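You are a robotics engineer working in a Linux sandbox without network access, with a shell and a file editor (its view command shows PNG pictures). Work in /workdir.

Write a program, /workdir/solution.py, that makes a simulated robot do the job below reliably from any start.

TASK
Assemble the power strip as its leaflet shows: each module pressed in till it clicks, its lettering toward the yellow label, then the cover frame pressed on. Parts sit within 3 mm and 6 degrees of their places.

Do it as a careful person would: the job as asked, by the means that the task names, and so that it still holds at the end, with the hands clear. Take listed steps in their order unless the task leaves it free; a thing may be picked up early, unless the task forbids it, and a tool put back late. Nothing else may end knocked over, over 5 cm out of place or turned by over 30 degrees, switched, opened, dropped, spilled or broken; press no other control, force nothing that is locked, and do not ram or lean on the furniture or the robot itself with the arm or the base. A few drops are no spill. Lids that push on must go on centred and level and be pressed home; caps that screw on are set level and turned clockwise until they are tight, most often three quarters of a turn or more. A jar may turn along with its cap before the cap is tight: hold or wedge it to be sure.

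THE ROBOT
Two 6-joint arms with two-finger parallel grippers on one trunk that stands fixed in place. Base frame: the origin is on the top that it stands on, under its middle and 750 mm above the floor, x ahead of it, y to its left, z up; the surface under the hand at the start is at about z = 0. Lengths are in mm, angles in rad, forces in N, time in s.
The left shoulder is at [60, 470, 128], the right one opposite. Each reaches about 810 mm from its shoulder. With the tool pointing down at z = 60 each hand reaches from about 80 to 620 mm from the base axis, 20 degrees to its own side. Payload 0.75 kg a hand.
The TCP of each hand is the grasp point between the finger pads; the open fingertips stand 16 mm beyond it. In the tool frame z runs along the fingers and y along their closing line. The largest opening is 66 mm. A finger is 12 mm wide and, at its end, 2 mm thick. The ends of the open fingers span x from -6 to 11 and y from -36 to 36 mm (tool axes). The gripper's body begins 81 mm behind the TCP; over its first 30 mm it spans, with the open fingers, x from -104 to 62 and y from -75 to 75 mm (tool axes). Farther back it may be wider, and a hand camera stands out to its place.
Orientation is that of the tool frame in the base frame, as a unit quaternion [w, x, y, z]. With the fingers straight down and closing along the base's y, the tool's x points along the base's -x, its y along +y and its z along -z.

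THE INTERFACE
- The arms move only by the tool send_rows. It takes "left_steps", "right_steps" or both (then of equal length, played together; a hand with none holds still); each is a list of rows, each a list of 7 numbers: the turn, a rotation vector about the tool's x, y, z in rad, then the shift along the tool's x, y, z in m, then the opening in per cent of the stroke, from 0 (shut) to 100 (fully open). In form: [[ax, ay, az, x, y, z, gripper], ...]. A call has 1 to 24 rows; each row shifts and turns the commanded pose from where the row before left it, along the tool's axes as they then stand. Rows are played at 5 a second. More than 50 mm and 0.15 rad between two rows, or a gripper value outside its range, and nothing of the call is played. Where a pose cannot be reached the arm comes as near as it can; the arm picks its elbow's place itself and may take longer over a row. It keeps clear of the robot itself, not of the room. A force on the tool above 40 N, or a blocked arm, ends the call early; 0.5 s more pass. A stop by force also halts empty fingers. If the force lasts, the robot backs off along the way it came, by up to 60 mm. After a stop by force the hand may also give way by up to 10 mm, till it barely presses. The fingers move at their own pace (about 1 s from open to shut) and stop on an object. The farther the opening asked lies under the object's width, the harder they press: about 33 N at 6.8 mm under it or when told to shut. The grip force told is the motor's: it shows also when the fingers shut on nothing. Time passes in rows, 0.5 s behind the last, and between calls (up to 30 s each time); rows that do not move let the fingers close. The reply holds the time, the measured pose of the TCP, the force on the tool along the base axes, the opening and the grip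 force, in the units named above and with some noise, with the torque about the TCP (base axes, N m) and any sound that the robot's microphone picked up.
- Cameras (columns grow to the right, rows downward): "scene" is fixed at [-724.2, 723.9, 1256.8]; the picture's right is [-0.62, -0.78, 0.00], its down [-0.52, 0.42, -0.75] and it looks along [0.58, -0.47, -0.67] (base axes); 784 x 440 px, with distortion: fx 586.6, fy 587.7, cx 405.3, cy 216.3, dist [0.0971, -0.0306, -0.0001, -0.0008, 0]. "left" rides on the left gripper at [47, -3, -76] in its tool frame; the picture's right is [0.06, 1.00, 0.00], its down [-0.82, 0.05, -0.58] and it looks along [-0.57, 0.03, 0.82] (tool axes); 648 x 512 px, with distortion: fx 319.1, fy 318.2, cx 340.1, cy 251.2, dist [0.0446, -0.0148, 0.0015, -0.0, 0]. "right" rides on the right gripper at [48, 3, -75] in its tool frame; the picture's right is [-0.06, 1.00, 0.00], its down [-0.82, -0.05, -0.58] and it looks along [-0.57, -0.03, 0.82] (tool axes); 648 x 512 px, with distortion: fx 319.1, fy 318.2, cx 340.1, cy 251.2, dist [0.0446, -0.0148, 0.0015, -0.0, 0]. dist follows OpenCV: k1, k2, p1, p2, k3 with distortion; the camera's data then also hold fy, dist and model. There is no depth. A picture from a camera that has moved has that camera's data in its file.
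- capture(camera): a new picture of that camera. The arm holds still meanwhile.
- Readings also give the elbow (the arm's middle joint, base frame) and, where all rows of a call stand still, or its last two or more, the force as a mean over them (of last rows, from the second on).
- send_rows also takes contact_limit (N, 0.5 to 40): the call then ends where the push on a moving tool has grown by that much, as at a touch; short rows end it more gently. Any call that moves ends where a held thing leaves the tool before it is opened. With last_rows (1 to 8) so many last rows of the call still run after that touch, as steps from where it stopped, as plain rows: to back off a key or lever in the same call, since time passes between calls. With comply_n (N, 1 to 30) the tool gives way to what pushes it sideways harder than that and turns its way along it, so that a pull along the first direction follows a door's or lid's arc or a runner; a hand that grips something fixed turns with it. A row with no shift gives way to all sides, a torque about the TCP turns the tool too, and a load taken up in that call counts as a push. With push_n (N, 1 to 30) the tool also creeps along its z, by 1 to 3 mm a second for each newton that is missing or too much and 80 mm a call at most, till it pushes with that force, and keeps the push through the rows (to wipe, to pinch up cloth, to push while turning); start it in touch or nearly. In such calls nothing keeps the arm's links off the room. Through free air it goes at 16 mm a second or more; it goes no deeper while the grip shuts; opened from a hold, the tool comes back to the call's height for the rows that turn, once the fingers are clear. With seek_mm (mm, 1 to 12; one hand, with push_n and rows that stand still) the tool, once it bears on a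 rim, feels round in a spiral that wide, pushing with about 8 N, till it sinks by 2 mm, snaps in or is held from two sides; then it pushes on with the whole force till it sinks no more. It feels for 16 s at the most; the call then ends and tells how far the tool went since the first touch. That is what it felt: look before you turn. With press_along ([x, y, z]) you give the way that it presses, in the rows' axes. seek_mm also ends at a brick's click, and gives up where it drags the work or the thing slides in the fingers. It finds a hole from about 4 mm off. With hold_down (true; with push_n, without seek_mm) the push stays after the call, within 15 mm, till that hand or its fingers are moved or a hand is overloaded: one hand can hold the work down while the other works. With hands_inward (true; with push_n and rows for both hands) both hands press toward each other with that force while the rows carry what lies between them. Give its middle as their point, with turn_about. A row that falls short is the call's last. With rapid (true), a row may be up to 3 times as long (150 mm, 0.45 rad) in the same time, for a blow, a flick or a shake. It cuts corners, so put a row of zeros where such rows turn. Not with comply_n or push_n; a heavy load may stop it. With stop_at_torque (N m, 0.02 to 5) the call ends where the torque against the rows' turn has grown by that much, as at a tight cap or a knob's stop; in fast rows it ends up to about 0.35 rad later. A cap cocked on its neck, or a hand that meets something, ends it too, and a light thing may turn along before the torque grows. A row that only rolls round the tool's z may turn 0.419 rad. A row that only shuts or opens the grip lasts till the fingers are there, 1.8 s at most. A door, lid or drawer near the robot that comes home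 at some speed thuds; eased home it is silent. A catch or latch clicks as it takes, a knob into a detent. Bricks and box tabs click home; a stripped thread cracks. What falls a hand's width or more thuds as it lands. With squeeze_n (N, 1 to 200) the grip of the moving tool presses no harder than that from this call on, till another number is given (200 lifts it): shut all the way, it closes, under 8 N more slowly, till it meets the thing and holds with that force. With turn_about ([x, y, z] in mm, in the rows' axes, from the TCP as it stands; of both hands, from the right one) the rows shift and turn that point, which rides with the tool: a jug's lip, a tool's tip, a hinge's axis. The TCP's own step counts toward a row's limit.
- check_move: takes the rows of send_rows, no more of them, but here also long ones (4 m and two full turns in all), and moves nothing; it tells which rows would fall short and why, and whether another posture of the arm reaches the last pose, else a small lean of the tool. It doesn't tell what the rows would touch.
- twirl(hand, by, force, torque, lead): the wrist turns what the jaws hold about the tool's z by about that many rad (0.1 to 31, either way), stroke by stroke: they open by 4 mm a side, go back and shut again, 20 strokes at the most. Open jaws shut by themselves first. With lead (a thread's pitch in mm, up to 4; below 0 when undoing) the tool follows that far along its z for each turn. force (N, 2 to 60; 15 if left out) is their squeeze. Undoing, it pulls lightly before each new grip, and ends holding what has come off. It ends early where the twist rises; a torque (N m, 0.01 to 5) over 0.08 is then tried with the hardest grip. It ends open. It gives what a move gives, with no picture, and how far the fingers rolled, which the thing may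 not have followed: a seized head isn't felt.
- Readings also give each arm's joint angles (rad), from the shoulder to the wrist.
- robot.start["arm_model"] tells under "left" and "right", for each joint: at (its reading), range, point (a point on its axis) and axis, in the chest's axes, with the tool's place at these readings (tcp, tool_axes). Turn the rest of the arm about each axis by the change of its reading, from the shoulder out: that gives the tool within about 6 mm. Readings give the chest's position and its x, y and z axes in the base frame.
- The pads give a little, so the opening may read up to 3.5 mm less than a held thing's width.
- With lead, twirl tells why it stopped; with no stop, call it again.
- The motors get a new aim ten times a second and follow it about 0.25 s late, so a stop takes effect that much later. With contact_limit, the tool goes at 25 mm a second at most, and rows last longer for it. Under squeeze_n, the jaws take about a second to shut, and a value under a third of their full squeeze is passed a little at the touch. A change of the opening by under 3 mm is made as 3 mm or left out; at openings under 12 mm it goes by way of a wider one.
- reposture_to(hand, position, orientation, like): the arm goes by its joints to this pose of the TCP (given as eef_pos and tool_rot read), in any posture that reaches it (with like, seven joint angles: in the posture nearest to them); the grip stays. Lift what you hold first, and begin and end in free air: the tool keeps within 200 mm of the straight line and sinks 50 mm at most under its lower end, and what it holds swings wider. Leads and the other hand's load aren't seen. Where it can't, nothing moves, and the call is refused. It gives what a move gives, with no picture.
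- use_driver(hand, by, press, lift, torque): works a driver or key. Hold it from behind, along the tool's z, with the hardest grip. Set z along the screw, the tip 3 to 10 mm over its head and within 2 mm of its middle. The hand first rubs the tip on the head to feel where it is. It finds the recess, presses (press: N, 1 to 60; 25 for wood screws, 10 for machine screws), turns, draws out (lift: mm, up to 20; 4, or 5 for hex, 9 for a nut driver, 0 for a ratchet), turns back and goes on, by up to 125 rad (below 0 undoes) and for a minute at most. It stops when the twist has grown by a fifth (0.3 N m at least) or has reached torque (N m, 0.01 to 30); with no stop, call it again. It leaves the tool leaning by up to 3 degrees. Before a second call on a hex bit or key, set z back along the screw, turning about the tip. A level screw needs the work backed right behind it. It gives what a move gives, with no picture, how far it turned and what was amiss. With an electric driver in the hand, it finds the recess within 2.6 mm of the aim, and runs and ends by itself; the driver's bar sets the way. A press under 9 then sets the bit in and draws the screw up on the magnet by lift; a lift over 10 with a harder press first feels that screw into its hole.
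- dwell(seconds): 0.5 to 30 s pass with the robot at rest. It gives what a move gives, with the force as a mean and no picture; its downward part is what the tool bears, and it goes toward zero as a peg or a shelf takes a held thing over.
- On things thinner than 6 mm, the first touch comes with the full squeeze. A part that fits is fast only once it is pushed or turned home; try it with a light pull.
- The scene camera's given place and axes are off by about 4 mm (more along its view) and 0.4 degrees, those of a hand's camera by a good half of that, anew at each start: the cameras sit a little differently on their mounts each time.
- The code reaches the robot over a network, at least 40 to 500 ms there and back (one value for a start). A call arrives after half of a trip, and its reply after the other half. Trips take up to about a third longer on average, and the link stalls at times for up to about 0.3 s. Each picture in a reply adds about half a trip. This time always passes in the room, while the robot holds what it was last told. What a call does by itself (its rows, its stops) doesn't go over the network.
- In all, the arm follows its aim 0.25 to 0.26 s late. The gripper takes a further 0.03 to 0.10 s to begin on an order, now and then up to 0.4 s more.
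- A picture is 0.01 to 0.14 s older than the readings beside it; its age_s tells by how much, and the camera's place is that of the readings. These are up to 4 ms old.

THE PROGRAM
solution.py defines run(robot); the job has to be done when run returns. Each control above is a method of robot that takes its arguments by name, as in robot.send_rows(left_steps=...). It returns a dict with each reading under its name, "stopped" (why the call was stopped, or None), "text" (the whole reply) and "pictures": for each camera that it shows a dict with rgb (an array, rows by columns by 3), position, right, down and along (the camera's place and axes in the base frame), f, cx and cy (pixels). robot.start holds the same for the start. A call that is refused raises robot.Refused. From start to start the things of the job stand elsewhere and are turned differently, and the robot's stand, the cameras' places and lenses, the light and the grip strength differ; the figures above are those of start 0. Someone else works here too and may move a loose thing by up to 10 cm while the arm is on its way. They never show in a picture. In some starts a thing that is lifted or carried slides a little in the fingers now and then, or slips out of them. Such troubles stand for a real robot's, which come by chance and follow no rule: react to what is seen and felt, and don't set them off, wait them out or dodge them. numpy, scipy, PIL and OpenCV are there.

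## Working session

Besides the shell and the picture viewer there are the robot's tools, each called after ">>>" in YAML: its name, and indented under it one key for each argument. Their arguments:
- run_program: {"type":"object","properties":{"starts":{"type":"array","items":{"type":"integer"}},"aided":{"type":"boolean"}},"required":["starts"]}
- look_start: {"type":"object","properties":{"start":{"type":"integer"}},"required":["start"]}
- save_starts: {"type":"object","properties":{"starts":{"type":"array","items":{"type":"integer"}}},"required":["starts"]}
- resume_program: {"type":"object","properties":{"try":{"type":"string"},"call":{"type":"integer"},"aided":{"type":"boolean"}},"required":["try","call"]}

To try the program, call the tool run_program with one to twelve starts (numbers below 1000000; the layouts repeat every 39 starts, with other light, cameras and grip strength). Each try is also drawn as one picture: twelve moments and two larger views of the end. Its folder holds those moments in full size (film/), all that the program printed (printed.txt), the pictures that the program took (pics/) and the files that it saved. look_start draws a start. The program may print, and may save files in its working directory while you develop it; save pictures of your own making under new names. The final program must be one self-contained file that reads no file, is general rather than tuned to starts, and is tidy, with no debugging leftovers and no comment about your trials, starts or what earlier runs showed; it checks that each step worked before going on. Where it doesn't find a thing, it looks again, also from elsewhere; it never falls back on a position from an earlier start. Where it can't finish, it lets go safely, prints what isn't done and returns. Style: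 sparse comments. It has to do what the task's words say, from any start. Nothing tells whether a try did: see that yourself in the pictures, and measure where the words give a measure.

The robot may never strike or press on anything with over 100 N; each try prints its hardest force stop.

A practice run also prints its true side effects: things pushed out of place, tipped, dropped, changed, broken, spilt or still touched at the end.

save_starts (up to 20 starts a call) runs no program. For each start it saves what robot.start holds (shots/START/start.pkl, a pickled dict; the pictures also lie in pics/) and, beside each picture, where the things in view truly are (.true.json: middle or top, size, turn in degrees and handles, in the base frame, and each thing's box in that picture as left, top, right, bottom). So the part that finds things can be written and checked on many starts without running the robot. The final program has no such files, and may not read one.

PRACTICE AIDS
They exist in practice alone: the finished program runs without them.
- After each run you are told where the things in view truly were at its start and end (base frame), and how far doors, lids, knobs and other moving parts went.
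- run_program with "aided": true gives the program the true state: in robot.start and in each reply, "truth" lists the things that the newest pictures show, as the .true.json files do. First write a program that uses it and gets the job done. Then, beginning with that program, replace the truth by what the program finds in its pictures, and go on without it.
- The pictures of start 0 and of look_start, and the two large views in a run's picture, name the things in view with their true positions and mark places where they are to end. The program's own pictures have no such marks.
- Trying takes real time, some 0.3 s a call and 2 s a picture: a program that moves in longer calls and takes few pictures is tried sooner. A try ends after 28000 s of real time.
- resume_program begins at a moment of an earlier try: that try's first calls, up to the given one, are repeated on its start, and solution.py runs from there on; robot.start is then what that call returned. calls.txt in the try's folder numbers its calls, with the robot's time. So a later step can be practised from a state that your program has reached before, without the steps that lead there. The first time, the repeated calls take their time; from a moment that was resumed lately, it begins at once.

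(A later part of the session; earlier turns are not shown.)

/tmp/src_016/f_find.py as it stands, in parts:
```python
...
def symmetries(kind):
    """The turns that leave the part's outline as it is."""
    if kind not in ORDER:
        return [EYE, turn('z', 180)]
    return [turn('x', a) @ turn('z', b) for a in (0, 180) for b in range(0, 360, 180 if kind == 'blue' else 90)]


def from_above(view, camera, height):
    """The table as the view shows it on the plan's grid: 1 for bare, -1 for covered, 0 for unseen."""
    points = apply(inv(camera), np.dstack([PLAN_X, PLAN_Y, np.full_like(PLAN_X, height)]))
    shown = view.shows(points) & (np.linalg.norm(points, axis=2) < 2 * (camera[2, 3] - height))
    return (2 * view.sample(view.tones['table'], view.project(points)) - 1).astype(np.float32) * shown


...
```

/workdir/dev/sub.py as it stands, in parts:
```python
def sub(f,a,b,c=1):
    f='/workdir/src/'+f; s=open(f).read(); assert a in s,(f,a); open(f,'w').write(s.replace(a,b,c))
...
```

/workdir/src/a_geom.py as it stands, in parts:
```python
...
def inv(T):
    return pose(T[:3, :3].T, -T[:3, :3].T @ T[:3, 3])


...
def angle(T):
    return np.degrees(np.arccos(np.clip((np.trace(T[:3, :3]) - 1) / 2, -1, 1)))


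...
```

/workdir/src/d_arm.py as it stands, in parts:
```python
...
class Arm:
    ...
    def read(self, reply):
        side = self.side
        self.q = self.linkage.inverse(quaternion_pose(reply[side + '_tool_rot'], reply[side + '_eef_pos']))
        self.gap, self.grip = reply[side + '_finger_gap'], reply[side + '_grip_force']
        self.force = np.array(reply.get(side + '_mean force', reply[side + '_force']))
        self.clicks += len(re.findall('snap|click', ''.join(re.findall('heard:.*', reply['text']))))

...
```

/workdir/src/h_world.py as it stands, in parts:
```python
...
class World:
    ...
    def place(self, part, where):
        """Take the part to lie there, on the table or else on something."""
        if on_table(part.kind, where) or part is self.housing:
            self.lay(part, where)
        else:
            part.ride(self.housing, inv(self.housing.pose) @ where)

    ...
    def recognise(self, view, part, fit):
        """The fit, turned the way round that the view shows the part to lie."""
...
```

```bash
cd /workdir && cat src/h_world* 
```

```text
class Part:
    """A part lies on the table (mark), rides on a carrier (an arm or the housing), or is missing."""

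    def __init__(self, kind):
        self.kind, self.size, self.name = kind, SIZE[kind], kind + ' module' * (kind in ORDER)
        self.mark = self.carrier = self.offset = self.last_seen = self.taken_with = None
        self.faced, self.fallen, self.filled = kind not in ORDER, False, ()

    @property
    def missing(self):
        return self.mark is None and self.carrier is None

    @property
    def pose(self):
        if self.carrier is None:
            return self.mark.pose if self.mark else self.last_seen
        return (self.carrier.tool if isinstance(self.carrier, Arm) else self.carrier.pose) @ self.offset

    @property
    def model(self):
        if self.kind in ORDER:
            return (MODELS if self.faced else BLANKS)[self.kind]
        return strip_model(self.kind, self.filled)

    def ride(self, carrier, offset):
        self.mark, self.carrier, self.offset = None, carrier, offset

    def lose(self):
        self.last_seen, self.fallen = self.pose, self.fallen or self.carrier is not None
        self.mark = self.carrier = None
        self.faced = self.kind not in ORDER


def grounded(view, kind, seen):
    """The resting pose on the line of sight to what was seen."""
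    camera = view.camera
    T = camera @ seen
    height = resting(kind, T)[2, 3]
    T[:3, 3] = camera[:3, 3] + (T[:3, 3] - camera[:3, 3]) * (height - camera[2, 3]) / (T[2, 3] - camera[2, 3])
    return resting(kind, T)


def located(view, part, fit):
    return grounded(view, part.kind, fit.seen) if part.kind in ORDER and part.mark else view.camera @ fit.seen


def on_table(kind, where):
    rest = resting(kind, where)
    return distance(rest, where) < 5 and angle(inv(rest) @ where) < (8 if kind in ORDER else 2)


def looks_like(view, kind, seen, flat=True):
    """Whether the part's colour shows where it is taken to be."""
    if kind in ORDER:
        inside = fill(view.mask.shape, outline(view, kind, seen)) & (view.mask == 0)
        return inside.any() and view.tones[kind][inside].mean() > 0.3
    x, y, z = np.array(SIZE[kind]) / 2
    bare = []
    for lines in ((4 - y, y - 4), (-6, 6)):
        points = apply(seen, [(a, b, z) for a in np.linspace(4 - x, x - 4, 60) for b in lines])
        points = view.project(points[view.shows(points)])
        bare.append(view.sample(view.tones['table'], points).mean() if len(points) else np.nan)
    return bare[0] < 0.5 and (not flat or (bare[1] > 0.35) == (kind == 'cover'))


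class World:
    """What is known of the table, kept up to date from the hand cameras' views."""

    def __init__(self, arms):
        self.arms, self.landmarks, self.leaflet = arms, [], None
        self.housing, self.cover = Part('housing'), Part('cover')
        self.modules = [Part(kind) for kind, _ in BAYS]
        self.parts, self.seated = [self.housing, self.cover] + self.modules, []

    def lay(self, part, where):
        part.mark, part.carrier = Landmark(part.kind, where), None
        self.landmarks = [mark for mark in self.landmarks if mark.sightings] + [part.mark]

    def placed(self):
        return [part for part in self.parts if not part.missing
                and not (part.carrier is self.housing and self.housing.missing)]

    def load(self, arm):
        return next((part for part in self.parts if part.carrier is arm), None)

    def fitted(self):
        return [part for part in self.parts if part.carrier is self.housing]

    def loose(self, bay):
        """The parts that may yet go to that place."""
        kind = 'cover' if bay is None else BAYS[bay][0]
        return [part for part in self.parts if part.kind == kind and part not in self.seated]

    def lodged(self, part, bay):
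        """Whether the part has entered its place the right way round, so that a press will take it home."""
        if part.carrier is not self.housing or not part.faced:
            return False
        error = inv(seat(bay)) @ part.offset
        return np.hypot(*error[:2, 3]) < 4 and error[2, 3] < entry(bay)[1] + 5 and angle(error) < 12

    def fix(self, part, bay):
        part.ride(self.housing, seat(bay))
        self.seated.append(part)
        if bay is not None:
            self.housing.filled += (bay,)

    def solids(self, *left_out):
        feet = [shift(325, y, 0) for y in (-400, 0, 400)] if self.leaflet is None else [self.leaflet]
        return (robot_solids(self.arms) + [leaflet_solid(foot) for foot in feet]
                + [Solid(part.pose, part.size) for part in self.placed()
                   if part not in left_out and not isinstance(part.carrier, Arm)])

    def hiding(self, camera, part):
        """The boxes, in the camera's frame, that may hide the part."""
        boxes = [(other.pose @ shift(*centre), size) for other in self.placed() for centre, size in blocks(other.kind)
                 if other is not part and not (part is self.housing and other in self.seated)]
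        if self.leaflet is not None:
            solid = leaflet_solid(self.leaflet)
            boxes.append((inv(solid.inverse), 2 * solid.half))
        return [(inv(camera) @ where, size) for where, size in boxes]

    def in_view(self, view, part, where):
        seen = inv(view.camera) @ where
        share = len(view.visible(part.model, seen, self.hiding(view.camera, part))) \
            / max(part.model.facing(inv(seen)[:3, 3]).sum(), 1)
        needed = 0.2 if part.kind not in ORDER else 0.6 if on_table(part.kind, where) else 0.35
        return share > needed and distance(seen, EYE) < 560

    def confirm(self, view, part, where, reach=6):
        """The part's fit if the view shows it at about that place, else None."""
        others, expected = self.hiding(view.camera, part), inv(view.camera) @ where
        flat = on_table(part.kind, where)
        doubt = spread((0.8, 0.8, 3), (6, 6, 2.5), where) if flat else spread(4, 4)
        fits = [view.track(part.model, expected, doubt, r, others, up_axis(where)) for r in (0, reach)]
        if part.kind not in ORDER and reach > 6 and max(fit.quality for fit in fits) < 0.75:
            # The bays look alike, so a poor fit may be a bay off.
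            fits += [view.track(part.model, expected @ shift(x, 0, 0), doubt, reach, others) for x in (-46, -23, 23, 46)]
        fit = max(fits, key=lambda fit: fit.merit)
        found = view.camera @ fit.seen
        lean = np.degrees(np.arccos(min(found[2, :3] @ where[2, :3], 1)))
        sound = (fit.quality > 0.5 and fit.count > 30 and lean < (14 if not flat else 9 if part.kind in ORDER else 4)
                 and abs(found[2, 3] - where[2, 3]) < 4 + 0.04 * distance(expected, EYE)
                 and looks_like(view, part.kind, fit.seen, flat))
        return fit if sound else None

    def place(self, part, where):
        """Take the part to lie there, on the table or else on something."""
        if on_table(part.kind, where) or part is self.housing:
            self.lay(part, where)
        else:
            part.ride(self.housing, inv(self.housing.pose) @ where)

    def note(self, view, part, fit, closely=False):
        """Take in a sighting. One from close by that disagrees tells that the part was nudged."""
        where = located(view, part, fit)
        if not part.mark:
            part.offset = inv(self.housing.pose) @ where
            return
        nudged = closely and distance(where, part.pose) > (5.5 if part.kind in ORDER else 2.5)
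        if nudged or angle(inv(where) @ part.pose) > 15:
            self.lay(part, where)
        part.mark.add(view, fit)

    def recognise(self, view, part, fit):
        """The fit, turned the way round that the view shows the part to lie."""
        others = self.hiding(view.camera, part)
        if part.kind in ORDER:
            marked = find_face(view, part.kind, fit.seen, others)
            part.faced = part.faced or marked is not None
            return marked or fit
        turned = view.track(part.model, fit.seen @ turn('z', 180), spread(2, 6), 0, others)
        return turned if turned.quality > fit.quality + 0.1 and not part.filled else fit

    def see(self, view, wanted=None):
        """Update the loose parts that the view shows; gives their fits."""
        fits = {}
        for part in self.placed():
            if part in self.seated or part.carrier in self.arms:
                continue
            if part is wanted or self.in_view(view, part, part.pose):
                fit = self.confirm(view, part, part.pose, 20 if part is wanted else 6)
                if fit:
                    check = part is wanted or (part.mark and not part.faced)
                    fits[part] = self.recognise(view, part, fit) if check else fit
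        for part in [part for part in fits if part.mark]:
            self.note(view, part, fits[part], wanted is not None and part in (wanted, wanted.carrier))
        calibrate(self.arms, self.landmarks)
        if wanted in fits and not wanted.mark:
            self.note(view, wanted, fits[wanted])
        return fits

    def review(self, views):
        """Give up the loose parts that the views should show and don't, then search for all that are missing."""
        shown = set().union(*(self.see(view) for view in views))
        for part in self.placed():
            if part not in shown and part not in self.seated and part.carrier not in self.arms:
                if sum(self.in_view(view, part, part.pose) for view in views) > 1:
                    part.lose()
        self.search(views)

    def clue(self, view, kind):
        """1 where the picture has the part's colour and no known thing explains it, -1 where it hasn't."""
        kinds = (kind,) if kind in ('orange', 'blue') else ('white', 'cover')
        boxes = [(part.pose @ shift(*centre), size + 2) for part in self.placed() if part.kind in kinds
                 for centre, size in blocks(part.kind)]
        if 'white' in kinds and self.leaflet is not None:
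            solid = leaflet_solid(self.leaflet)
            boxes.append((inv(solid.inverse), 2 * solid.half))
        clue = 2 * view.tones['pale' if 'white' in kinds else kind] - 1
        for where, size in boxes:
            points = apply(inv(view.camera) @ where, load_spheres(EYE, size)[:, :3])
            points = view.project(points[(points[:, 2] > 20) & (abs(points[:, :2]).max(1) < 1.4 * points[:, 2])])
            if len(points) > 2:
                known = fill(clue.shape, cv2.convexHull(points.astype(np.float32))[:, 0])
                clue[known] = np.minimum(clue[known], 0)
        return clue.astype(np.float32)

    def strays(self, views, part):
        """Places where the views may show the missing part, however it has fallen."""
        places = []
        for where in find_strays([(view, self.clue(view, part.kind)) for view in views], part.kind, part.last_seen[:3, 3]):
            for view in [view for view in views if self.in_view(view, part, where)][:3]:
                seen, others = inv(view.camera) @ where, self.hiding(view.camera, part)
                for reach in (10, 4, 0):
                    fit = view.track(part.model, seen, spread(8, 5), reach, others, up_axis(where))
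                    seen = fit.seen
                if fit.quality > 0.5:
                    flat = on_table(part.kind, view.camera @ seen)
                    places.append(grounded(view, part.kind, seen) if flat else view.camera @ seen)
        return places

    def candidates(self, view, part):
        """Places where the view may show the missing part."""
        camera, others = view.camera, self.hiding(view.camera, part)
        if part.kind not in ORDER:
            fit = find_strip(view, camera, part.kind, part.model, others)
            fits = [fit] if fit else []
        else:
            known = [other for other in self.placed() if other.kind == part.kind]
            taken = [outline(view, part.kind, inv(camera) @ other.pose) for other in known
                     if apply(inv(camera), other.pose[:3, 3])[2] > 40]
            fits = find_modules(view, camera, part.kind, taken, others)
        places = [grounded(view, part.kind, fit.seen) for fit in fits if fit.quality > 0.5]
        if part.kind not in ORDER:
            places += [where @ turn('z', 180) for where in places]
        return places

    def search(self, views):
        """Find the missing parts: of the places that one view suggests, the one that all views bear out best."""
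        for kind in ['housing', 'cover'] + ORDER:
            missing = [part for part in self.parts if part.kind == kind and part.missing]
            if not missing:
                continue
            first = max(missing, key=lambda part: part.fallen)
            suggested = [where for view in views for where in self.candidates(view, first)]
            if first.fallen and len(views) > 1 and not self.housing.missing:
                suggested += self.strays(views, first)
            places, rated = [], []
            for where in suggested:
                if not any(distance(where, other) < 2.5 and angle(inv(where) @ other) < 2 for other in places):
                    places.append(where)
            for where in places:
                shown = [view for view in views if self.in_view(view, first, where)]
                fits = [(view, self.confirm(view, first, where)) for view in shown]
                fits = [(view, fit) for view, fit in fits if fit]
                if len(fits) > first.fallen:
                    merit = sum((fit.quality - 0.45) * fit.count ** 0.5 for _, fit in fits)
                    rated.append((merit * len(fits) / len(shown), where, fits))
            for _, where, fits in sorted(rated, key=lambda entry: -entry[0]):
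                if missing and self.has_room(missing[0], where):
                    self.adopt(missing.pop(0), where, fits)

    def adopt(self, part, where, fits):
        if not on_table(part.kind, where):
            where = fuse(part.kind, where, fits)
        self.place(part, where)
        if part.mark:
            for view, fit in fits:
                part.mark.add(view, fit)
            calibrate(self.arms, self.landmarks)
        for view, fit in sorted(fits, key=lambda entry: distance(entry[1].seen, EYE)):
            if not part.faced:
                seen = inv(fit.seen) @ self.recognise(view, part, fit).seen
                if part.faced:
                    self.place(part, part.pose @ min(symmetries(part.kind), key=lambda way: angle(inv(way) @ seen)))

    def has_room(self, part, where):
        if part.kind == 'cover' and not on_table(part.kind, where):
            return True
        points = apply(where, corners(np.array(part.size) * [0.6, 0.3, 0]))
        depth = 0 if on_table(part.kind, where) else 10
        return all(solid.distance(np.vstack([points, where[:3, 3]])).min() > -depth for solid in self.solids(part)
                   if self.leaflet is not None or solid.bound < 200)

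    def get_bearings(self, views):
        """A first calibration from the housing and the cover, then the leaflet's place."""
        for part in (self.housing, self.cover):
            found = [(view, find_strip(view, view.camera, part.kind, part.model)) for view in views]
            found = [(view, fit, view.camera @ fit.seen) for view, fit in found
                     if fit and fit.quality > 0.7 and looks_like(view, part.kind, fit.seen)]
            groups = [[(view, fit) for view, fit, other in found if distance(where, other) < 90
                       and angle(inv(where) @ other) < 15] for _, _, where in found]
            if groups:
                group = max(groups, key=lambda group: sum((fit.quality - 0.6) * fit.count for _, fit in group))
                self.lay(part, group[0][0].camera @ group[0][1].seen)
                for view, fit in group:
                    part.mark.add(view, fit)
                calibrate(self.arms, self.landmarks, 6)
                part.lose()
        plans = np.array([from_above(view, view.camera, 0) for view in views])
        self.bare = plans.sum(0) / np.maximum((plans != 0).sum(0), 1).astype(np.float32)
        score, foot = find_leaflet(self.bare)
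        if score > 0.1:
            self.leaflet = foot
```

```bash
cd /workdir && cat src/i_plan* 
```

```text
HOVER = 42.0
MAX_TILT = 57
WAYS_UP = [EYE, turn('x', 180)] + [turn(axis, degrees) for axis in 'xy' for degrees in (90, -90)]


def grasp_set(kind):
    """Tool poses in the part's frame."""
    grasps = []
    for side in (0, 180):
        fingers = turn('z', side) @ shift(*-TIP)
        if kind == 'cover':
            grasps += [shift(x, 0, -3.0) @ turn('y', 180 + tilt) @ fingers
                       for x in range(-60, 61, 20) for tilt in (0, -12, 12, -25, 25)]
            continue
        for across, quarter, tilt in itertools.product((EYE, turn('z', 90), turn('x', 90)), range(0, 360, 90),
                                                       (0, 12, 25, 38, 45, 52, 65, 78)):
            grasps.append(across @ turn('y', quarter + tilt) @ shift(0, 0, -4) @ fingers)
    return np.array(grasps)


def grip_width(kind, grasp):
    return SIZE[kind][int(np.argmax(abs(grasp[:3, 1])))]


def open_gap(kind, grasp):
    return min(grip_width(kind, grasp) + 18, STROKE)


def bite(part):
    """How far the fingertips reach onto the held part."""
    grasp = inv(part.offset)
    back = -grasp[:3, 2]
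    return ((np.array(part.size) / 2 - np.sign(back) * apply(grasp, TIP)) / np.maximum(abs(back), 1e-3)).min()


def tilt_of(tools):
    return np.degrees(np.arccos(np.clip(-tools[..., 2, 2], -1, 1)))


def effort(arm, tools, rise=HOVER):
    """A cost for working at these tool poses; infinite where they or the way down to them are out of reach."""
    low, high = arm.posture(tools), arm.posture(raised(tools, rise))
    reached = arm.allows(low) & arm.allows(high) & (abs(low - high).max(-1) < 1)
    stretch = np.maximum(1.0 - np.minimum(low, high)[..., 2], 0)
    cost = (tilt_of(tools) / 45) ** 2 + 2 * stretch ** 2 + 0.02 * abs(low[..., 5])
    for q in arm.trouble:
        cost += 1.5 * np.exp(-((low - q) ** 2).sum(-1) / 0.1)
    return np.where(reached, cost, np.inf)


def crowding(arm, tools, spheres, solids, rise=HOVER):
    """A cost for the hand's nearness to things on the way down to these tool poses."""
    room = np.min([clearance(arm, arm.posture(raised(tools, z)), spheres, solids, -np.inf) for z in (0, rise / 2, rise)], 0)
    return np.where((room > 2) & (clearance(arm, arm.posture(tools), spheres, []) > 1.5),
                    np.maximum(1 - room / 14, 0) ** 2 * 1.5, np.inf)


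def free_places(world, part):
    """Resting poses on bare table, with room around them."""
    solids = world.solids(part)
    spots = np.array([(x, y, 10.0) for x in range(90, 400, 20) for y in range(-360, 361, 20)])
    room = np.min([solid.distance(spots) for solid in solids], 0)
    bare = cv2.erode(world.bare, np.ones((25, 25), np.uint8))
    cell = np.rint((spots[:, :2] - [PLAN_X[0, 0], PLAN_Y[0, 0]]) / CELL).astype(int)
    room[(bare[cell[:, 0], cell[:, 1]] < 0) & (np.min([abs(spots[:, 1]) - 240, spots[:, 0] - 190], 0) > 0)] = 0
    room = np.minimum(room, 90) - 0.02 * abs(spots[:, 1])
    chosen = []
    while room.max() > 38 and len(chosen) < 30:
        chosen.append(spots[room.argmax()])
        room[np.linalg.norm(spots - chosen[-1], axis=1) < 65] = 0
    ways = WAYS_UP[:1] if part.kind == 'cover' else WAYS_UP
    places = [resting(part.kind, shift(*spot) @ turn('z', yaw) @ way)
              for spot in chosen for way in ways for yaw in range(0, 360, 15 if part.kind == 'cover' else 30)]
    if part.kind == 'cover':
        rim = load_spheres(EYE, part.size)[:, :3]
        places = [T for T in places if min(solid.distance(apply(T, rim)).min() for solid in solids) > 12]
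    return places


def plan_move(world, part, goal, detours=False):
    """The cheapest chain of picks and puts that takes the part to the goal.

    Gives its cost and its first step: the arm, the grasp, and where to put the part (None for the goal).
    """
    grasps, solids, held = grasp_set(part.kind), world.solids(part), part.carrier in world.arms
    if held:
        grasps = np.concatenate([[inv(part.offset)], grasps])
    places = np.array([part.pose, goal] + (free_places(world, part) if detours else []))
    upward = places[:, 2, :3]
    usable = (upward @ grasps[:, :3, 2].T < -np.cos(np.radians(MAX_TILT))) & (abs(upward @ grasps[:, :3, 1].T) < 0.6)
    usable[1] &= abs(grasps[:, 1, 1]) > 0.9
    p, g = np.nonzero(usable)
    cost = np.full((len(places), 2, len(grasps)), np.inf)
    for a, arm in enumerate(world.arms):
        cost[p, a, g] = effort(arm, places[p] @ grasps[g])
    cost[1] *= 2.5
    cost[2:] += np.where(places[2:, 2, 3] > 15, 1.0, 0)[:, None, None]
    # The camera should look along the housing, and see the part's face.
    ahead = goal @ grasps @ shift(-70, 0, 0)
    cost[1] += abs(apply(inv(world.housing.pose), ahead[:, :3, 3])[:, 0]) / 400
    cost[1] += (grasps @ world.arms[0].mount)[:, 2, 3] < 55
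    cost += abs(grasps[:, 0, 3] + grasps[:, 0, :3] @ TIP) / 60 * (part.kind == 'cover')
    if held:
        cost[0] = np.inf
        cost[0, world.arms.index(part.carrier), 0] = 0
        cost[1, :, 0] += 0 if part.faced else np.inf
    gaps = np.array([open_gap(part.kind, grasp) for grasp in grasps])
    checked, best = {0} if held else set(), (np.inf, None)
    while True:
        togo = np.where(np.arange(len(places)) == 1, 0, np.inf)
        for _ in range(4):
            holding = (cost + togo[:, None, None]).min(0)
            togo = np.minimum(togo, (cost + holding).min((1, 2)) + 2)
        if not np.isfinite(togo[0]):
            break
        chain, steps = [0], []
        while chain[-1] != 1 and len(chain) < 6:
            a, g = np.unravel_index((cost[chain[-1]] + holding).argmin(), holding.shape)
            chain.append(int((cost[:, a, g] + togo).argmin()))
            steps.append((world.arms[a], grasps[g], None if chain[-1] == 1 else places[chain[-1]]))
        if checked.issuperset(chain):
            best = togo[0], steps[0]
            break
        for p in set(chain) - checked:
            checked.add(p)
            for (a, arm), gap in itertools.product(enumerate(world.arms), set(gaps)):
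                g = np.flatnonzero(np.isfinite(cost[p, a]) & (gaps == gap))
                if len(g):
                    cost[p, a, g] += crowding(arm, places[p] @ grasps[g], hand_spheres(gap), solids)
    return best if detours or best[0] < 5 else plan_move(world, part, goal, True)


def pressing_spot(part, bay, x):
    """In the housing's frame: x along from the part's middle, a little toward its higher side, as low as when home."""
    reach = 0 if bay is None else np.array(part.size[:2]) / 2 - 8
    aside = np.clip(-100 * part.offset[:2, 2], -reach, reach) + [x, 0]
    return shift(*part.offset[:2, 3] + aside, seat(bay)[2, 3] + part.size[2] / 2)


def plan_press(world, spot, gap):
    """The arm and tool pose for pressing on a spot of the housing's, the fingers across it if they are open."""
    solids, options = world.solids(world.housing, *world.fitted()), []
    tools = np.array([spot @ pointing_down(0, 0, 0, yaw, tilt) @ shift(*-TIP)
                      for yaw in range(0, 360, 180 if gap else 15) for tilt in (0, -12, 12, -25, 25)])
    for arm in world.arms:
        cost = 3 * effort(arm, tools) + 0.1 * abs(arm.posture(tools) - arm.q).sum(1)
        reached = np.isfinite(cost)
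        if reached.any():
            cost[reached] += crowding(arm, tools[reached], hand_spheres(gap), solids)
        options.append((cost.min(), arm, tools[cost.argmin()]))
    cost, arm, tool = min(options, key=lambda option: option[0])
    if not np.isfinite(cost):
        raise Failed('no hand can press there')
    return arm, tool


def plan_look(world, target, facing=None, avoid=(), distances=(170, 240)):
    """The arm and tool pose for a clear look at a point, from the side that facing points to if given."""
    solids, spheres, options = world.solids(), hand_spheres(STROKE), []
    boxes = [Solid(where, size) for where, size in world.hiding(EYE, None)] + robot_solids(world.arms)
    boxes = [box for box in boxes if box.distance(target) > 1]
    for arm in [arm for arm in world.arms if not world.load(arm)]:
        tools = []
        for yaw, tilt, off_axis, far in itertools.product(range(0, 360, 15), (-20, 0, 20), (12, 38), distances):
            T = pointing_down(0, 0, 0, yaw, tilt)
            sight = turn('y', -off_axis)[:3, 2] * far
            tools.append(shift(*target - apply(T, arm.mount[:3, 3] + sight)) @ T)
        tools = np.array(tools)
        q, eyes = arm.posture(tools), (tools @ arm.mount)[:, :3, 3]
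        far = np.linalg.norm(eyes - target, axis=1)
        back = (eyes - target) / far[:, None]
        cost = far / 200 + 0.15 * abs(q - arm.q).sum(1) - 3 * back @ (UP if facing is None else facing)
        for eye in avoid:
            cost += 3 * np.exp(-(np.linalg.norm(eyes - eye, axis=1) / 90) ** 2)
        sights = target + back[:, None] * np.linspace(22, 170, 20)[:, None]
        good = arm.allows(q) & (back[:, 2] > 0.55) & (np.min([box.distance(sights).min(1) for box in boxes], 0) > 5)
        good[good] = clearance(arm, q[good], spheres, solids) > 18
        options += [(c, arm, T) for c, T in zip(cost[good], tools[good])]
    return min(options, key=lambda option: option[0])[1:] if options else None
```

```bash
cd /workdir && cat src/j_job* 
```

```text
# Poses for a look round: x, y toward the arm's own side, z, yaw, tilt. The last is where an arm waits.
SURVEY = [(220, 160, 270, 75, 20), (140, 80, 270, 0, 20), (260, 280, 270, -90, 20),
          (340, 240, 270, -165, 20), (180, 360, 270, 0, 20)]
PRESS_FORCES = (14, 18, 22, 26, 29, 32, 34, 36, 38, 42, 46)
MAX_STEPS, MAX_FAILURES = 36, 9


class Hands:
    """The moves that the job is made of."""

    def __init__(self, robot):
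        self.arms = [Arm(robot, side) for side in ('left', 'right')]
        self.world = World(self.arms)
        self.variation = itertools.cycle((0, 1, -1))

    def move(self, arm, postures, touch=False):
        stopped = arm.follow(postures, touch)
        if stopped:
            arm.trouble.append(postures[-1])
            raise Failed(f'the {arm.side} arm {stopped}')

    def descend(self, arm, target, heights, touch=False, way=UP):
        """Come down on the target by stages, each making up for the last one's error."""
        for height in heights:
            self.move(arm, arm.line(shift(*np.multiply(way, height)) @ target, 4 if touch else 10), touch)

    def touch_down(self, arm, target, heights, force):
        for height in heights:
            self.descend(arm, target, [height], touch=True)
            if arm.force[2] > force:
                break

    def rise(self, arm, height):
        """Go straight up, as far as the arm can."""
        postures = arm.line(raised(arm.tool, height), 15)
        reached = np.cumprod(arm.allows(postures)).astype(bool)
        if reached.any():
            self.move(arm, postures[reached])

    def swing_to(self, arm, target):
        spheres, part = hand_spheres(arm.gap), self.world.load(arm)
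        if part:
            spheres = np.vstack([spheres, load_spheres(part.offset, part.size)])
        route = find_route(arm, arm.posture(target), spheres, self.world.solids())
        if route is None:
            arm.trouble.append(arm.posture(target))
            raise Failed(f'the {arm.side} arm has no clear way')
        for q in route:
            self.move(arm, arm.swing(q))

    @staticmethod
    def survey_pose(arm, k, aside=0):
        x, y, z, yaw, tilt = SURVEY[k]
        return pointing_down(x, (y + 45 * aside) * arm.sign, z, (yaw + 25 * aside) * arm.sign, tilt)

    def park(self, arm):
        if distance(arm.tool, self.survey_pose(arm, -1)) > 40:
            self.swing_to(arm, self.survey_pose(arm, -1))

    def travel(self, arm, target):
        self.park(self.arms[1 - self.arms.index(arm)])
        self.swing_to(arm, target)

    def look_round(self):
        """Views of the whole table, from other places than the time before."""
        views, aside = [], next(self.variation)
        for arm in self.arms:
            if not self.world.load(arm):
                arm.set_gap(STROKE)
                for tool in (self.survey_pose(arm, k, aside) for k in range(len(SURVEY))):
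                    if not aside or arm.allows(arm.posture(tool)):
                        self.travel(arm, tool)
                        views.append(arm.look())
        return views

    def look_at(self, point, earlier, facing=None, distances=(170, 240)):
        """A list with a view of the point from another place than the earlier ones, if there is such a place."""
        plan = plan_look(self.world, point, facing, [view.camera[:3, 3] for view in earlier], distances)
        if plan is None:
            return []
        arm, tool = plan
        arm.set_gap(STROKE)
        self.travel(arm, tool)
        return [arm.look()]

    def survey(self):
        for arm in self.arms:
            self.move(arm, arm.line(shift(min(300 - arm.tool[0, 3], 0), 0, 0) @ arm.tool, 40))
            self.park(arm)
        views = self.look_round()
        for arm in self.arms:
            mounts = (fit_mount(view) for view in views if view.arm is arm)
            arm.mount = next((mount for mount in mounts if mount is not None), arm.mount)
        for view in views:
            view.mask_fingers(inv(view.arm.mount), view.gap)
        self.world.get_bearings(views)
        self.world.search(views)
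        return True

    def find(self, part):
        """Look for a missing part: near where it was, then all over the table."""
        views = []
        for _ in range(0 if part.last_seen is None else 3):
            views += self.look_at(np.r_[part.last_seen[:2, 3], 48], views, distances=(240, 300))
            if len(views) > part.fallen:
                self.world.review(views)
            if not part.missing:
                return
        self.world.review(views + self.look_round())
        if part.missing:
            part.fallen = part is not self.world.housing
            raise Failed(f'the {part.name} is not to be found')

    def inspect(self, part):
        """Look closely at a module till it is clear which way round it lies, or which side is hidden."""
        views = []
        for _ in range(3):
            where = part.pose
            if views and where[:3, 2] @ views[-1].camera[:3, 2] < 0:
                where = where @ turn('x', 180)
            facing = where[:3, 2] if up_axis(where) != 2 else where[:3, 2] * np.sign(where[2, 2])
            for view in self.look_at(where[:3, 3], views, facing):
                views.append(view)
                if part not in self.world.see(view, part):
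                    part.lose()
                    self.world.search(views)
            if part.missing:
                raise Failed(f'the {part.name} is not where it was')
            if part.faced:
                return
        where = part.pose
        slants = [where[:3, 2] @ (view.camera - where)[:3, 3] / distance(view.camera, where) for view in views]
        if slants and max(slants) > -min(slants):
            self.world.place(part, where @ turn('x', 180))

    def sight(self, view, part):
        """Where the view shows the part to be; fails unless that is about where it was."""
        expected, fit = part.pose, self.world.see(view, part).get(part)
        if not fit:
            view.arm.trouble.append(view.q)
            part.lose()
            raise Failed(f'the {part.name} is not where it was')
        where = located(view, part, fit)
        if distance(where, expected) > 12 or angle(inv(where) @ expected) > 15:
            raise Failed(f'the {part.name} has moved')
        return where

    def pick(self, arm, part, grasp):
        target = part.pose @ grasp
        way = UP - target[2, 1] * target[:3, 1]
        arm.set_gap(open_gap(part.kind, grasp))
        self.travel(arm, raised(target, HOVER))
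        self.descend(arm, self.sight(arm.look(), part) @ grasp, [24], way=way)
        where = self.sight(arm.look(), part)
        self.descend(arm, where @ grasp, [16, 6, 0], way=way)
        arm.set_gap(0)
        if abs(arm.gap + 1.5 - grip_width(part.kind, grasp)) > 3:
            arm.trouble.append(arm.q)
            arm.set_gap(open_gap(part.kind, grasp))
            raise Failed(f'the fingers missed the {part.name}')
        part.ride(arm, inv(arm.tool) @ where)
        part.taken_with, part.fallen = arm.tool, False
        self.rise(arm, HOVER + 8)
        if not self.check_hold(arm.look(), part) or bite(part) < 4:
            arm.trouble.append(arm.q)
            self.set_down(arm, part, where)
            raise Failed(f'the {part.name} sits badly in the fingers')

    def check_hold(self, view, part):
        """See how the part sits in the fingers; False if the picture doesn't tell."""
        arm, others, down = view.arm, self.world.hiding(view.camera, part), -view.arm.tool[2, :3]

        def best(swings, reaches, degrees):
            doubt = spread((0.7, degrees, 0.7), (2, 0.5, 2), part.offset)
            starts = [inv(arm.mount) @ shift(*TIP + down * slide) @ turn('y', swing) @ shift(*-TIP) @ part.offset
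                      for slide in (0, 3, 6, 10) for swing in swings]
            fits = [view.track(part.model, seen, doubt, reach, others) for seen in starts for reach in reaches]
            return max(fits, key=lambda fit: fit.quality - 0.01 * distance(arm.mount @ fit.seen, part.offset))

        fit = best([0], (0, 8), 0.5)
        if fit.quality < 0.6:
            turned = best(range(-24, 25, 8), [14], 4)
            fit = turned if turned.quality > fit.quality + 0.15 else fit
        if fit.quality < 0.45:
            return False
        seen = inv(fit.seen) @ self.world.recognise(view, part, fit).seen
        part.offset = arm.mount @ fit.seen @ min(symmetries(part.kind), key=lambda way: angle(inv(way) @ seen))
        return True

    @staticmethod
    def release(arm, part):
        arm.set_gap(min(grip_width(part.kind, inv(part.offset)) + 14, STROKE))

    def put(self, arm, part, place):
        self.travel(arm, raised(place @ inv(part.offset), HOVER))
        self.check_hold(arm.look(), part)
        self.set_down(arm, part, place)

    def set_down(self, arm, part, place):
        place = min((place @ way for way in symmetries(part.kind)), key=lambda T: angle(inv(T) @ part.pose))
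        target = place @ inv(part.offset)
        self.descend(arm, target, [24, 14])
        self.touch_down(arm, target, (6, 0), arm.force[2] + 12)
        self.release(arm, part)
        self.world.place(part, place)
        self.rise(arm, HOVER + 8)

    def aim(self, arm, part, bay):
        """The tool pose that has the held part on its seat, from one picture of both."""
        view, before = arm.look(), part.offset
        if not self.check_hold(view, part):
            arm.trouble.append(arm.q)
            raise Failed(f'the {part.name} is not to be seen in the fingers')
        if angle(inv(before) @ part.offset) > 10:
            raise Failed(f'the {part.name} has turned in the fingers')
        return self.sight(view, self.world.housing) @ seat(bay) @ inv(part.offset)

    def insert(self, arm, part, bay):
        """Lower the held part into its bay, or the cover over the modules, and let go."""
        housing, (rim, catch) = self.world.housing, entry(bay)
        self.travel(arm, raised(housing.pose @ seat(bay) @ inv(part.offset), HOVER + 6))
        self.descend(arm, self.aim(arm, part, bay), [rim + 18, rim + 11])
        for _ in range(4):
            target = self.aim(arm, part, bay)
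            self.descend(arm, target, [rim + 6, rim + 3])
            self.descend(arm, target, [catch], touch=True)
            self.aim(arm, part, bay)
            if (inv(housing.pose @ seat(bay)) @ part.pose)[2, 3] < rim - 2.5:
                break
            self.rise(arm, 16)
            self.descend(arm, target, [rim + 11])
        else:
            arm.trouble.append(arm.q)
            raise Failed(f'the {part.name} does not go in')
        self.release(arm, part)
        part.ride(housing, shift(0, 0, catch) @ seat(bay))
        self.rise(arm, 35)

    def press(self, part, bay, x):
        """Press on the part, x mm along from its middle; True if it clicks home."""
        world, gap = self.world, 49 if bay is None else 0
        spot = world.housing.pose @ pressing_spot(part, bay, x)
        arm, tool = plan_press(world, spot, gap)
        arm.set_gap(STROKE)
        self.travel(arm, raised(tool, HOVER))
        self.sight(arm.look(), part)
        tool = world.housing.pose @ pressing_spot(part, bay, x) @ inv(spot) @ tool
        if not world.lodged(part, bay):
            raise Failed(f'the {part.name} does not sit in its place')
        arm.set_gap(gap)
        self.descend(arm, tool, [20, 13])
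        clicks = arm.clicks
        self.touch_down(arm, tool, range(8, -8, -3), 9)
        for force in PRESS_FORCES:
            if arm.clicks > clicks or arm.bear(force):
                break
        home = arm.clicks > clicks and (arm.tool - tool)[2, 3] < 3.5
        if not home:
            arm.trouble.append(arm.q)
        self.rise(arm, 50)
        return home


class Job(Hands):
    def fetch(self, parts, goal):
        """Pick up the part that is in the way, or else the one that is easiest to bring to the goal."""
        parts = [part for part in parts if part.carrier is self.world.housing] or parts
        for part in parts:
            if not part.faced:
                self.inspect(part)
        _, step, part = min(((*plan_move(self.world, part, goal), part) for part in parts), key=lambda plan: plan[0])
        if step is None:
            part.lose()
            raise Failed(f'no hand can take the {part.name}')
        self.pick(step[0], part, step[1])

    def deliver(self, part, bay, goal):
        """Insert the held part, or set it down where it can be taken in a better way."""
        arm, step = part.carrier, plan_move(self.world, part, goal)[1]
        if step is None:
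            self.put(arm, part, part.taken_with @ part.offset)
        elif step[2] is not None:
            self.put(arm, part, step[2])
        else:
            self.insert(arm, part, bay)

    def push_home(self, part, bay):
        """True once the part has clicked, or is seen to lie on its seat after the hardest presses."""
        if any(self.press(part, bay, x) for x in ((0, -70, 70) if bay is None else (0, 0, 0))):
            return True
        for view in self.look_at(part.pose[:3, 3], []):
            self.sight(view, part)
        return distance(part.offset, seat(bay)) < 2.5

    def advance(self, bay):
        """Take the work on that bay, or on the cover (None), one step further; True once it is done."""
        world = self.world
        if world.housing.missing:
            self.find(world.housing)
        parts, goal = world.loose(bay), raised(world.housing.pose @ seat(bay), 6)
        for part in parts:
            if part.carrier in self.arms:
                self.deliver(part, bay, goal)
                return False
            if world.lodged(part, bay) and self.push_home(part, bay):
                world.fix(part, bay)
                return True
        missing = [part for part in parts if part.missing]
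        if missing:
            self.find(missing[0])
        else:
            self.fetch(parts, goal)
        return False

    def recover(self, doubt):
        """After a failed step: feel whether the hands still hold their parts, and lift them clear.

        With doubt, a hand that cannot get its part in has the housing looked for anew.
        """
        for arm in self.arms:
            part = self.world.load(arm)
            if part:
                arm.set_gap(0)
                if arm.gap < 12:
                    part.lose()
                elif doubt:
                    self.world.housing.lose()
            if arm.tool[2, 3] < 90:
                self.rise(arm, 100 - arm.tool[2, 3])

    def withdraw(self):
        """Put back whatever is still held and take the hands away."""
        for arm in self.arms:
            part = self.world.load(arm)
            if part:
                self.put(arm, part, part.taken_with @ part.offset)
        for arm in self.arms:
            self.park(arm)
            arm.set_gap(STROKE)
        return True

    def persist(self, step, *arguments):
        """Repeat a step till it tells that it is done, recovering from what goes wrong on the way."""
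        failures, shaken = [], False
        for _ in range(MAX_STEPS):
            try:
                if shaken:
                    self.recover(len(failures) % 3 == 0)
                shaken = False
                if step(*arguments):
                    return
            except (Failed, np.linalg.LinAlgError) as error:
                failures.append(error)
                shaken = True
                if len(failures) == MAX_FAILURES:
                    break
        raise Failed(failures[-1] if failures else 'it took too many steps')


def run(robot):
    job = Job(robot)
    to_do = sorted(range(len(BAYS)), key=lambda bay: ORDER.index(BAYS[bay][0])) + [None]
    try:
        job.persist(job.survey)
        while to_do:
            job.persist(job.advance, to_do[0])
            to_do.pop(0)
        print('The power strip is assembled.')
    except Failed as error:
        names = ['the cover frame' if bay is None else f'the {BAYS[bay][0]} module of bay {bay + 1}' for bay in to_do]
        print(f'Gave up: {error}. Not done: {", ".join(names)}.')
    try:
        job.persist(job.withdraw)
    except Failed as error:
        print(f'The hands are not clear: {error}.')
```

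```bash
cd /workdir && cat dev/hook.py dev/trace.py dev/inject.py dev/brief.py dev/sub.py
```

```text
import pickle, traceback, time
np.set_printoptions(precision=2, suppress=True, linewidth=170)
class Logger:
    def __init__(s, robot):
        s.r=robot; s.start=robot.start; s.Refused=robot.Refused; s.log=[('start',{},s.pack(robot.start))]; s.last=robot.start; s.truth=robot.start.get('truth')
    def pack(s, r):
        r=dict(r)
        if r.get('pictures'):
            r['pictures']={c:{k:(cv2.imencode('.png',v)[1] if k=='rgb' else v) for k,v in p.items()} for c,p in r['pictures'].items()}
        return r
    def __getattr__(s, name):
        def call(**kw):
            r=getattr(s.r,name)(**kw); s.log.append((name,kw,s.pack(r)))
            if 'time_s' in r and 'left_eef_pos' in r: s.last=r
            if r.get('truth'): s.truth=r['truth']
            return r
        return call
    def save(s): pickle.dump(s.log,open('log.pkl','wb'))
def notes(text): return [l for l in text.split('\n') if not l.startswith(('left_','right_','chest','time_s')) and 'joints allow' not in l and 'stops so far' not in l and not l.startswith('stopped')]
OUT=[]
ROBOT=[None]
def say(*a): OUT.append(' '.join(str(x) for x in a))
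def dv(T): return (to_vec(T)*[57.3,57.3,57.3,1,1,1]).round(1)
def N(): return '#%d'%(len(ROBOT[0].log)-1)
def traced(cls, name, after=None, before=None):
    f=getattr(cls,name)
    def g(self,*a,**k):
        m=before(self,*a,**k) if before else None
        try: r=f(self,*a,**k)
        except Exception as e:
            if name in ('advance','survey','withdraw','recover'): say(N(),'TROUBLE',type(e).__name__,e)
            raise
        if after: after(self,r,*a,**k)
        return r
    setattr(cls,name,g)
def truth(kinds):
    return [(t['name'][:2],*[int(c) for c in t['centre']],int(t['yaw']),t['tilt']) for t in ROBOT[0].truth or [] if t['name'][:2] in kinds and 'yaw' in t]
def near_truth(part,T):
    c=[t for t in truth([{'housing':'st'}.get(part.kind,part.kind[:2])])]
    return min(c,key=lambda t:np.linalg.norm(np.array(t[1:4])-T[:3,3])) if c else None
def _send(a,r,rows,**k):
    n=notes(ROBOT[0].last['text'])
    if n or r or k: say('  ',N(),a.side[0],r and r[:90],n,'F',a.force,'z %.1f'%a.tool[2,3])
traced(Arm,'send',_send)
traced(Arm,'bear',lambda a,r,f: say('   bear',f,'F',a.force.round(),'z %.1f'%a.tool[2,3]))
_ch=Hands.check_hold
def ch(s,view,part):
    o=part.offset; r=_ch(s,view,part); say('  ',N(),'hold',r,dv(inv(o)@part.offset),'gap',view.gap,'rel',dv(inv(s.world.housing.pose)@part.pose) if not s.world.housing.missing else '',near_truth(part,part.pose)); return r
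Hands.check_hold=ch
traced(World,'see',lambda w,r,v,*k: say('  ',N(),'see',' '.join('%s%.2f'%(p.kind[0],f.quality) for p,f in r.items())))
traced(World,'search',lambda w,r,v: say('  ',N(),'search',len(v),'missing',[p.kind for p in w.parts if p.missing]))
traced(World,'lodged',lambda w,r,p,b: say('  ',N(),'lodged',r,dv(inv(seat(b))@p.offset)) if p.carrier is w.housing else 0)
traced(Hands,'pick',None,lambda s,a,p,g: say(N(),'PICK',p.kind,a.side,p.pose[:3,3].round(),'tilt',tilt_of(p.pose@g).round(),'faced',p.faced))
traced(Hands,'put',None,lambda s,a,p,T: say(N(),'PUT',p.kind,T[:3,3].round(),'tilt',tilt_of(T@inv(p.offset)).round()))
traced(Hands,'insert',None,lambda s,a,p,b: say(N(),'INSERT',p.kind,b,'tilt',tilt_of(s.world.housing.pose@inv(p.offset)).round()))
traced(Hands,'press',lambda s,r,p,*k,**kk: say(N(),'PRESSED',r))
traced(Hands,'inspect',lambda s,r,p: say(N(),'INSPECTED',p.kind,p.faced))
traced(Hands,'find',None,lambda s,p: say(N(),'FIND',p.kind))
for _n in ('advance','withdraw','recover'): traced(Job,_n)
traced(Hands,'survey')
traced(World,'adopt',lambda w,r,p,T,fits: say('  ',N(),'ADOPT',p.kind,T[:3,3].round(),'lean %.0f'%angle(inv(levelled(T))@T),'up',up_axis(T),'faced',p.faced,['%.2f'%f.quality for v,f in fits],near_truth(p,T)) if p.last_seen is not None and len(ROBOT[0].log)>40 else 0)
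_run=run
def run(robot):
    robot=ROBOT[0]=Logger(robot); t=time.time()
    try: _run(robot)
    except Exception: say(traceback.format_exc()); print(traceback.format_exc().split("\n")[-2])
    say('real %.0f cpu %.0f'%(time.time()-t,time.process_time()))
    robot.save(); open('out.txt','w').write('\n'.join(OUT))

RNG=np.random.default_rng(int(time.time())); DONE=set()
_ins=Hands.insert
def ins(s,arm,part,bay):
    if bay not in DONE and RNG.random()<DROP:
        DONE.add(bay); H=s.world.housing.pose
        for _ in range(200):
            x=RNG.uniform(-110,110) if bay is not None else RNG.uniform(-50,50)
            T=H@shift(x,RNG.uniform(-32,32),RNG.uniform(52,66) if bay is not None else 50)@turn('z',RNG.uniform(-70,70)*RNG.choice([.1,1]))@inv(part.offset)
            q=arm.posture(T)
            if arm.allows(q) and clearance(arm,q,np.vstack([hand_spheres(66),load_spheres(part.offset,part.size)]),s.world.solids())[0]>8: break
        s.travel(arm,T); say(N(),'INJECT DROP'); arm.set_gap(66); raise Failed('injected')
    return _ins(s,arm,part,bay)
Hands.insert=ins
DROP=.8
import sys,glob,re
for d in sorted(glob.glob('/workdir/runs/%s_start*'%sys.argv[1])):
    try: L=open(d+'/out.txt').read().split('\n')
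    except Exception: print(d,'no trace'); continue
    o=[]
    for l in L:
        w=l.split()
        if len(w)<2: continue
        if w[1]=='PICK': o.append(w[2][0]+w[3][0].upper())
        elif w[1]=='PUT': o.append('put')
        elif w[1]=='PRESSED': o.append('ok' if w[2]=='True' else '{NOCLICK %s}'%w[0])
        elif w[1]=='INSPECTED': o.append('i' if w[3]=='True' else 'i?')
        elif w[1]=='TROUBLE': o.append('{%s %s}'%(w[0],re.sub(r'stopped in row.*?: |; the comm.*|the ','',' '.join(w[3:]))[:60]))
        elif w[1]=='INJECT': o.append('INJ')
        elif w[1]=='ADOPT' : o.append('<%s>'%' '.join(w[2:]).split(' faced')[0])
        elif w[0] in('real','Traceback'): o.append(l)
    print(d.split('_start')[1]+':',' '.join(o))
def sub(f,a,b,c=1):
    f='/workdir/src/'+f; s=open(f).read(); assert a in s,(f,a); open(f,'w').write(s.replace(a,b,c))
def between(f,a,b,new):
    f='/workdir/src/'+f; s=open(f).read(); i=s.index(a); j=s.index(b,i+1) if b else len(s); open(f,'w').write(s[:i]+new+s[j:])
```

```bash
cd /workdir && cat > /tmp/e4.py <<'E'
exec(open('/workdir/dev/sub.py').read())
sub('f_find.py','''def from_above(view''','''def turned_like(kind, where, other):
    """Of the poses with the same outline as that one, the one turned most like the other."""
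    return min((where @ way for way in symmetries(kind)), key=lambda T: angle(inv(T) @ other))


def from_above(view''')
sub('h_world.py','''                seen = inv(fit.seen) @ self.recognise(view, part, fit).seen
                if part.faced:
                    self.place(part, part.pose @ min(symmetries(part.kind), key=lambda way: angle(inv(way) @ seen)))
''','''                seen = view.camera @ self.recognise(view, part, fit).seen
                if part.faced:
                    self.place(part, turned_like(part.kind, part.pose, seen))
''')
sub('j_job.py','''        seen = inv(fit.seen) @ self.world.recognise(view, part, fit).seen
        part.offset = arm.mount @ fit.seen @ min(symmetries(part.kind), key=lambda way: angle(inv(way) @ seen))
''','''        part.offset = arm.mount @ turned_like(part.kind, fit.seen, self.world.recognise(view, part, fit).seen)
''')
sub('j_job.py','''        place = min((place @ way for way in symmetries(part.kind)), key=lambda T: angle(inv(T) @ part.pose))
''','''        place = turned_like(part.kind, place, part.pose)
''')
E
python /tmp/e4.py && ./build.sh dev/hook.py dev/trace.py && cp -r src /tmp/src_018
```

```text
1946 solution.py
```

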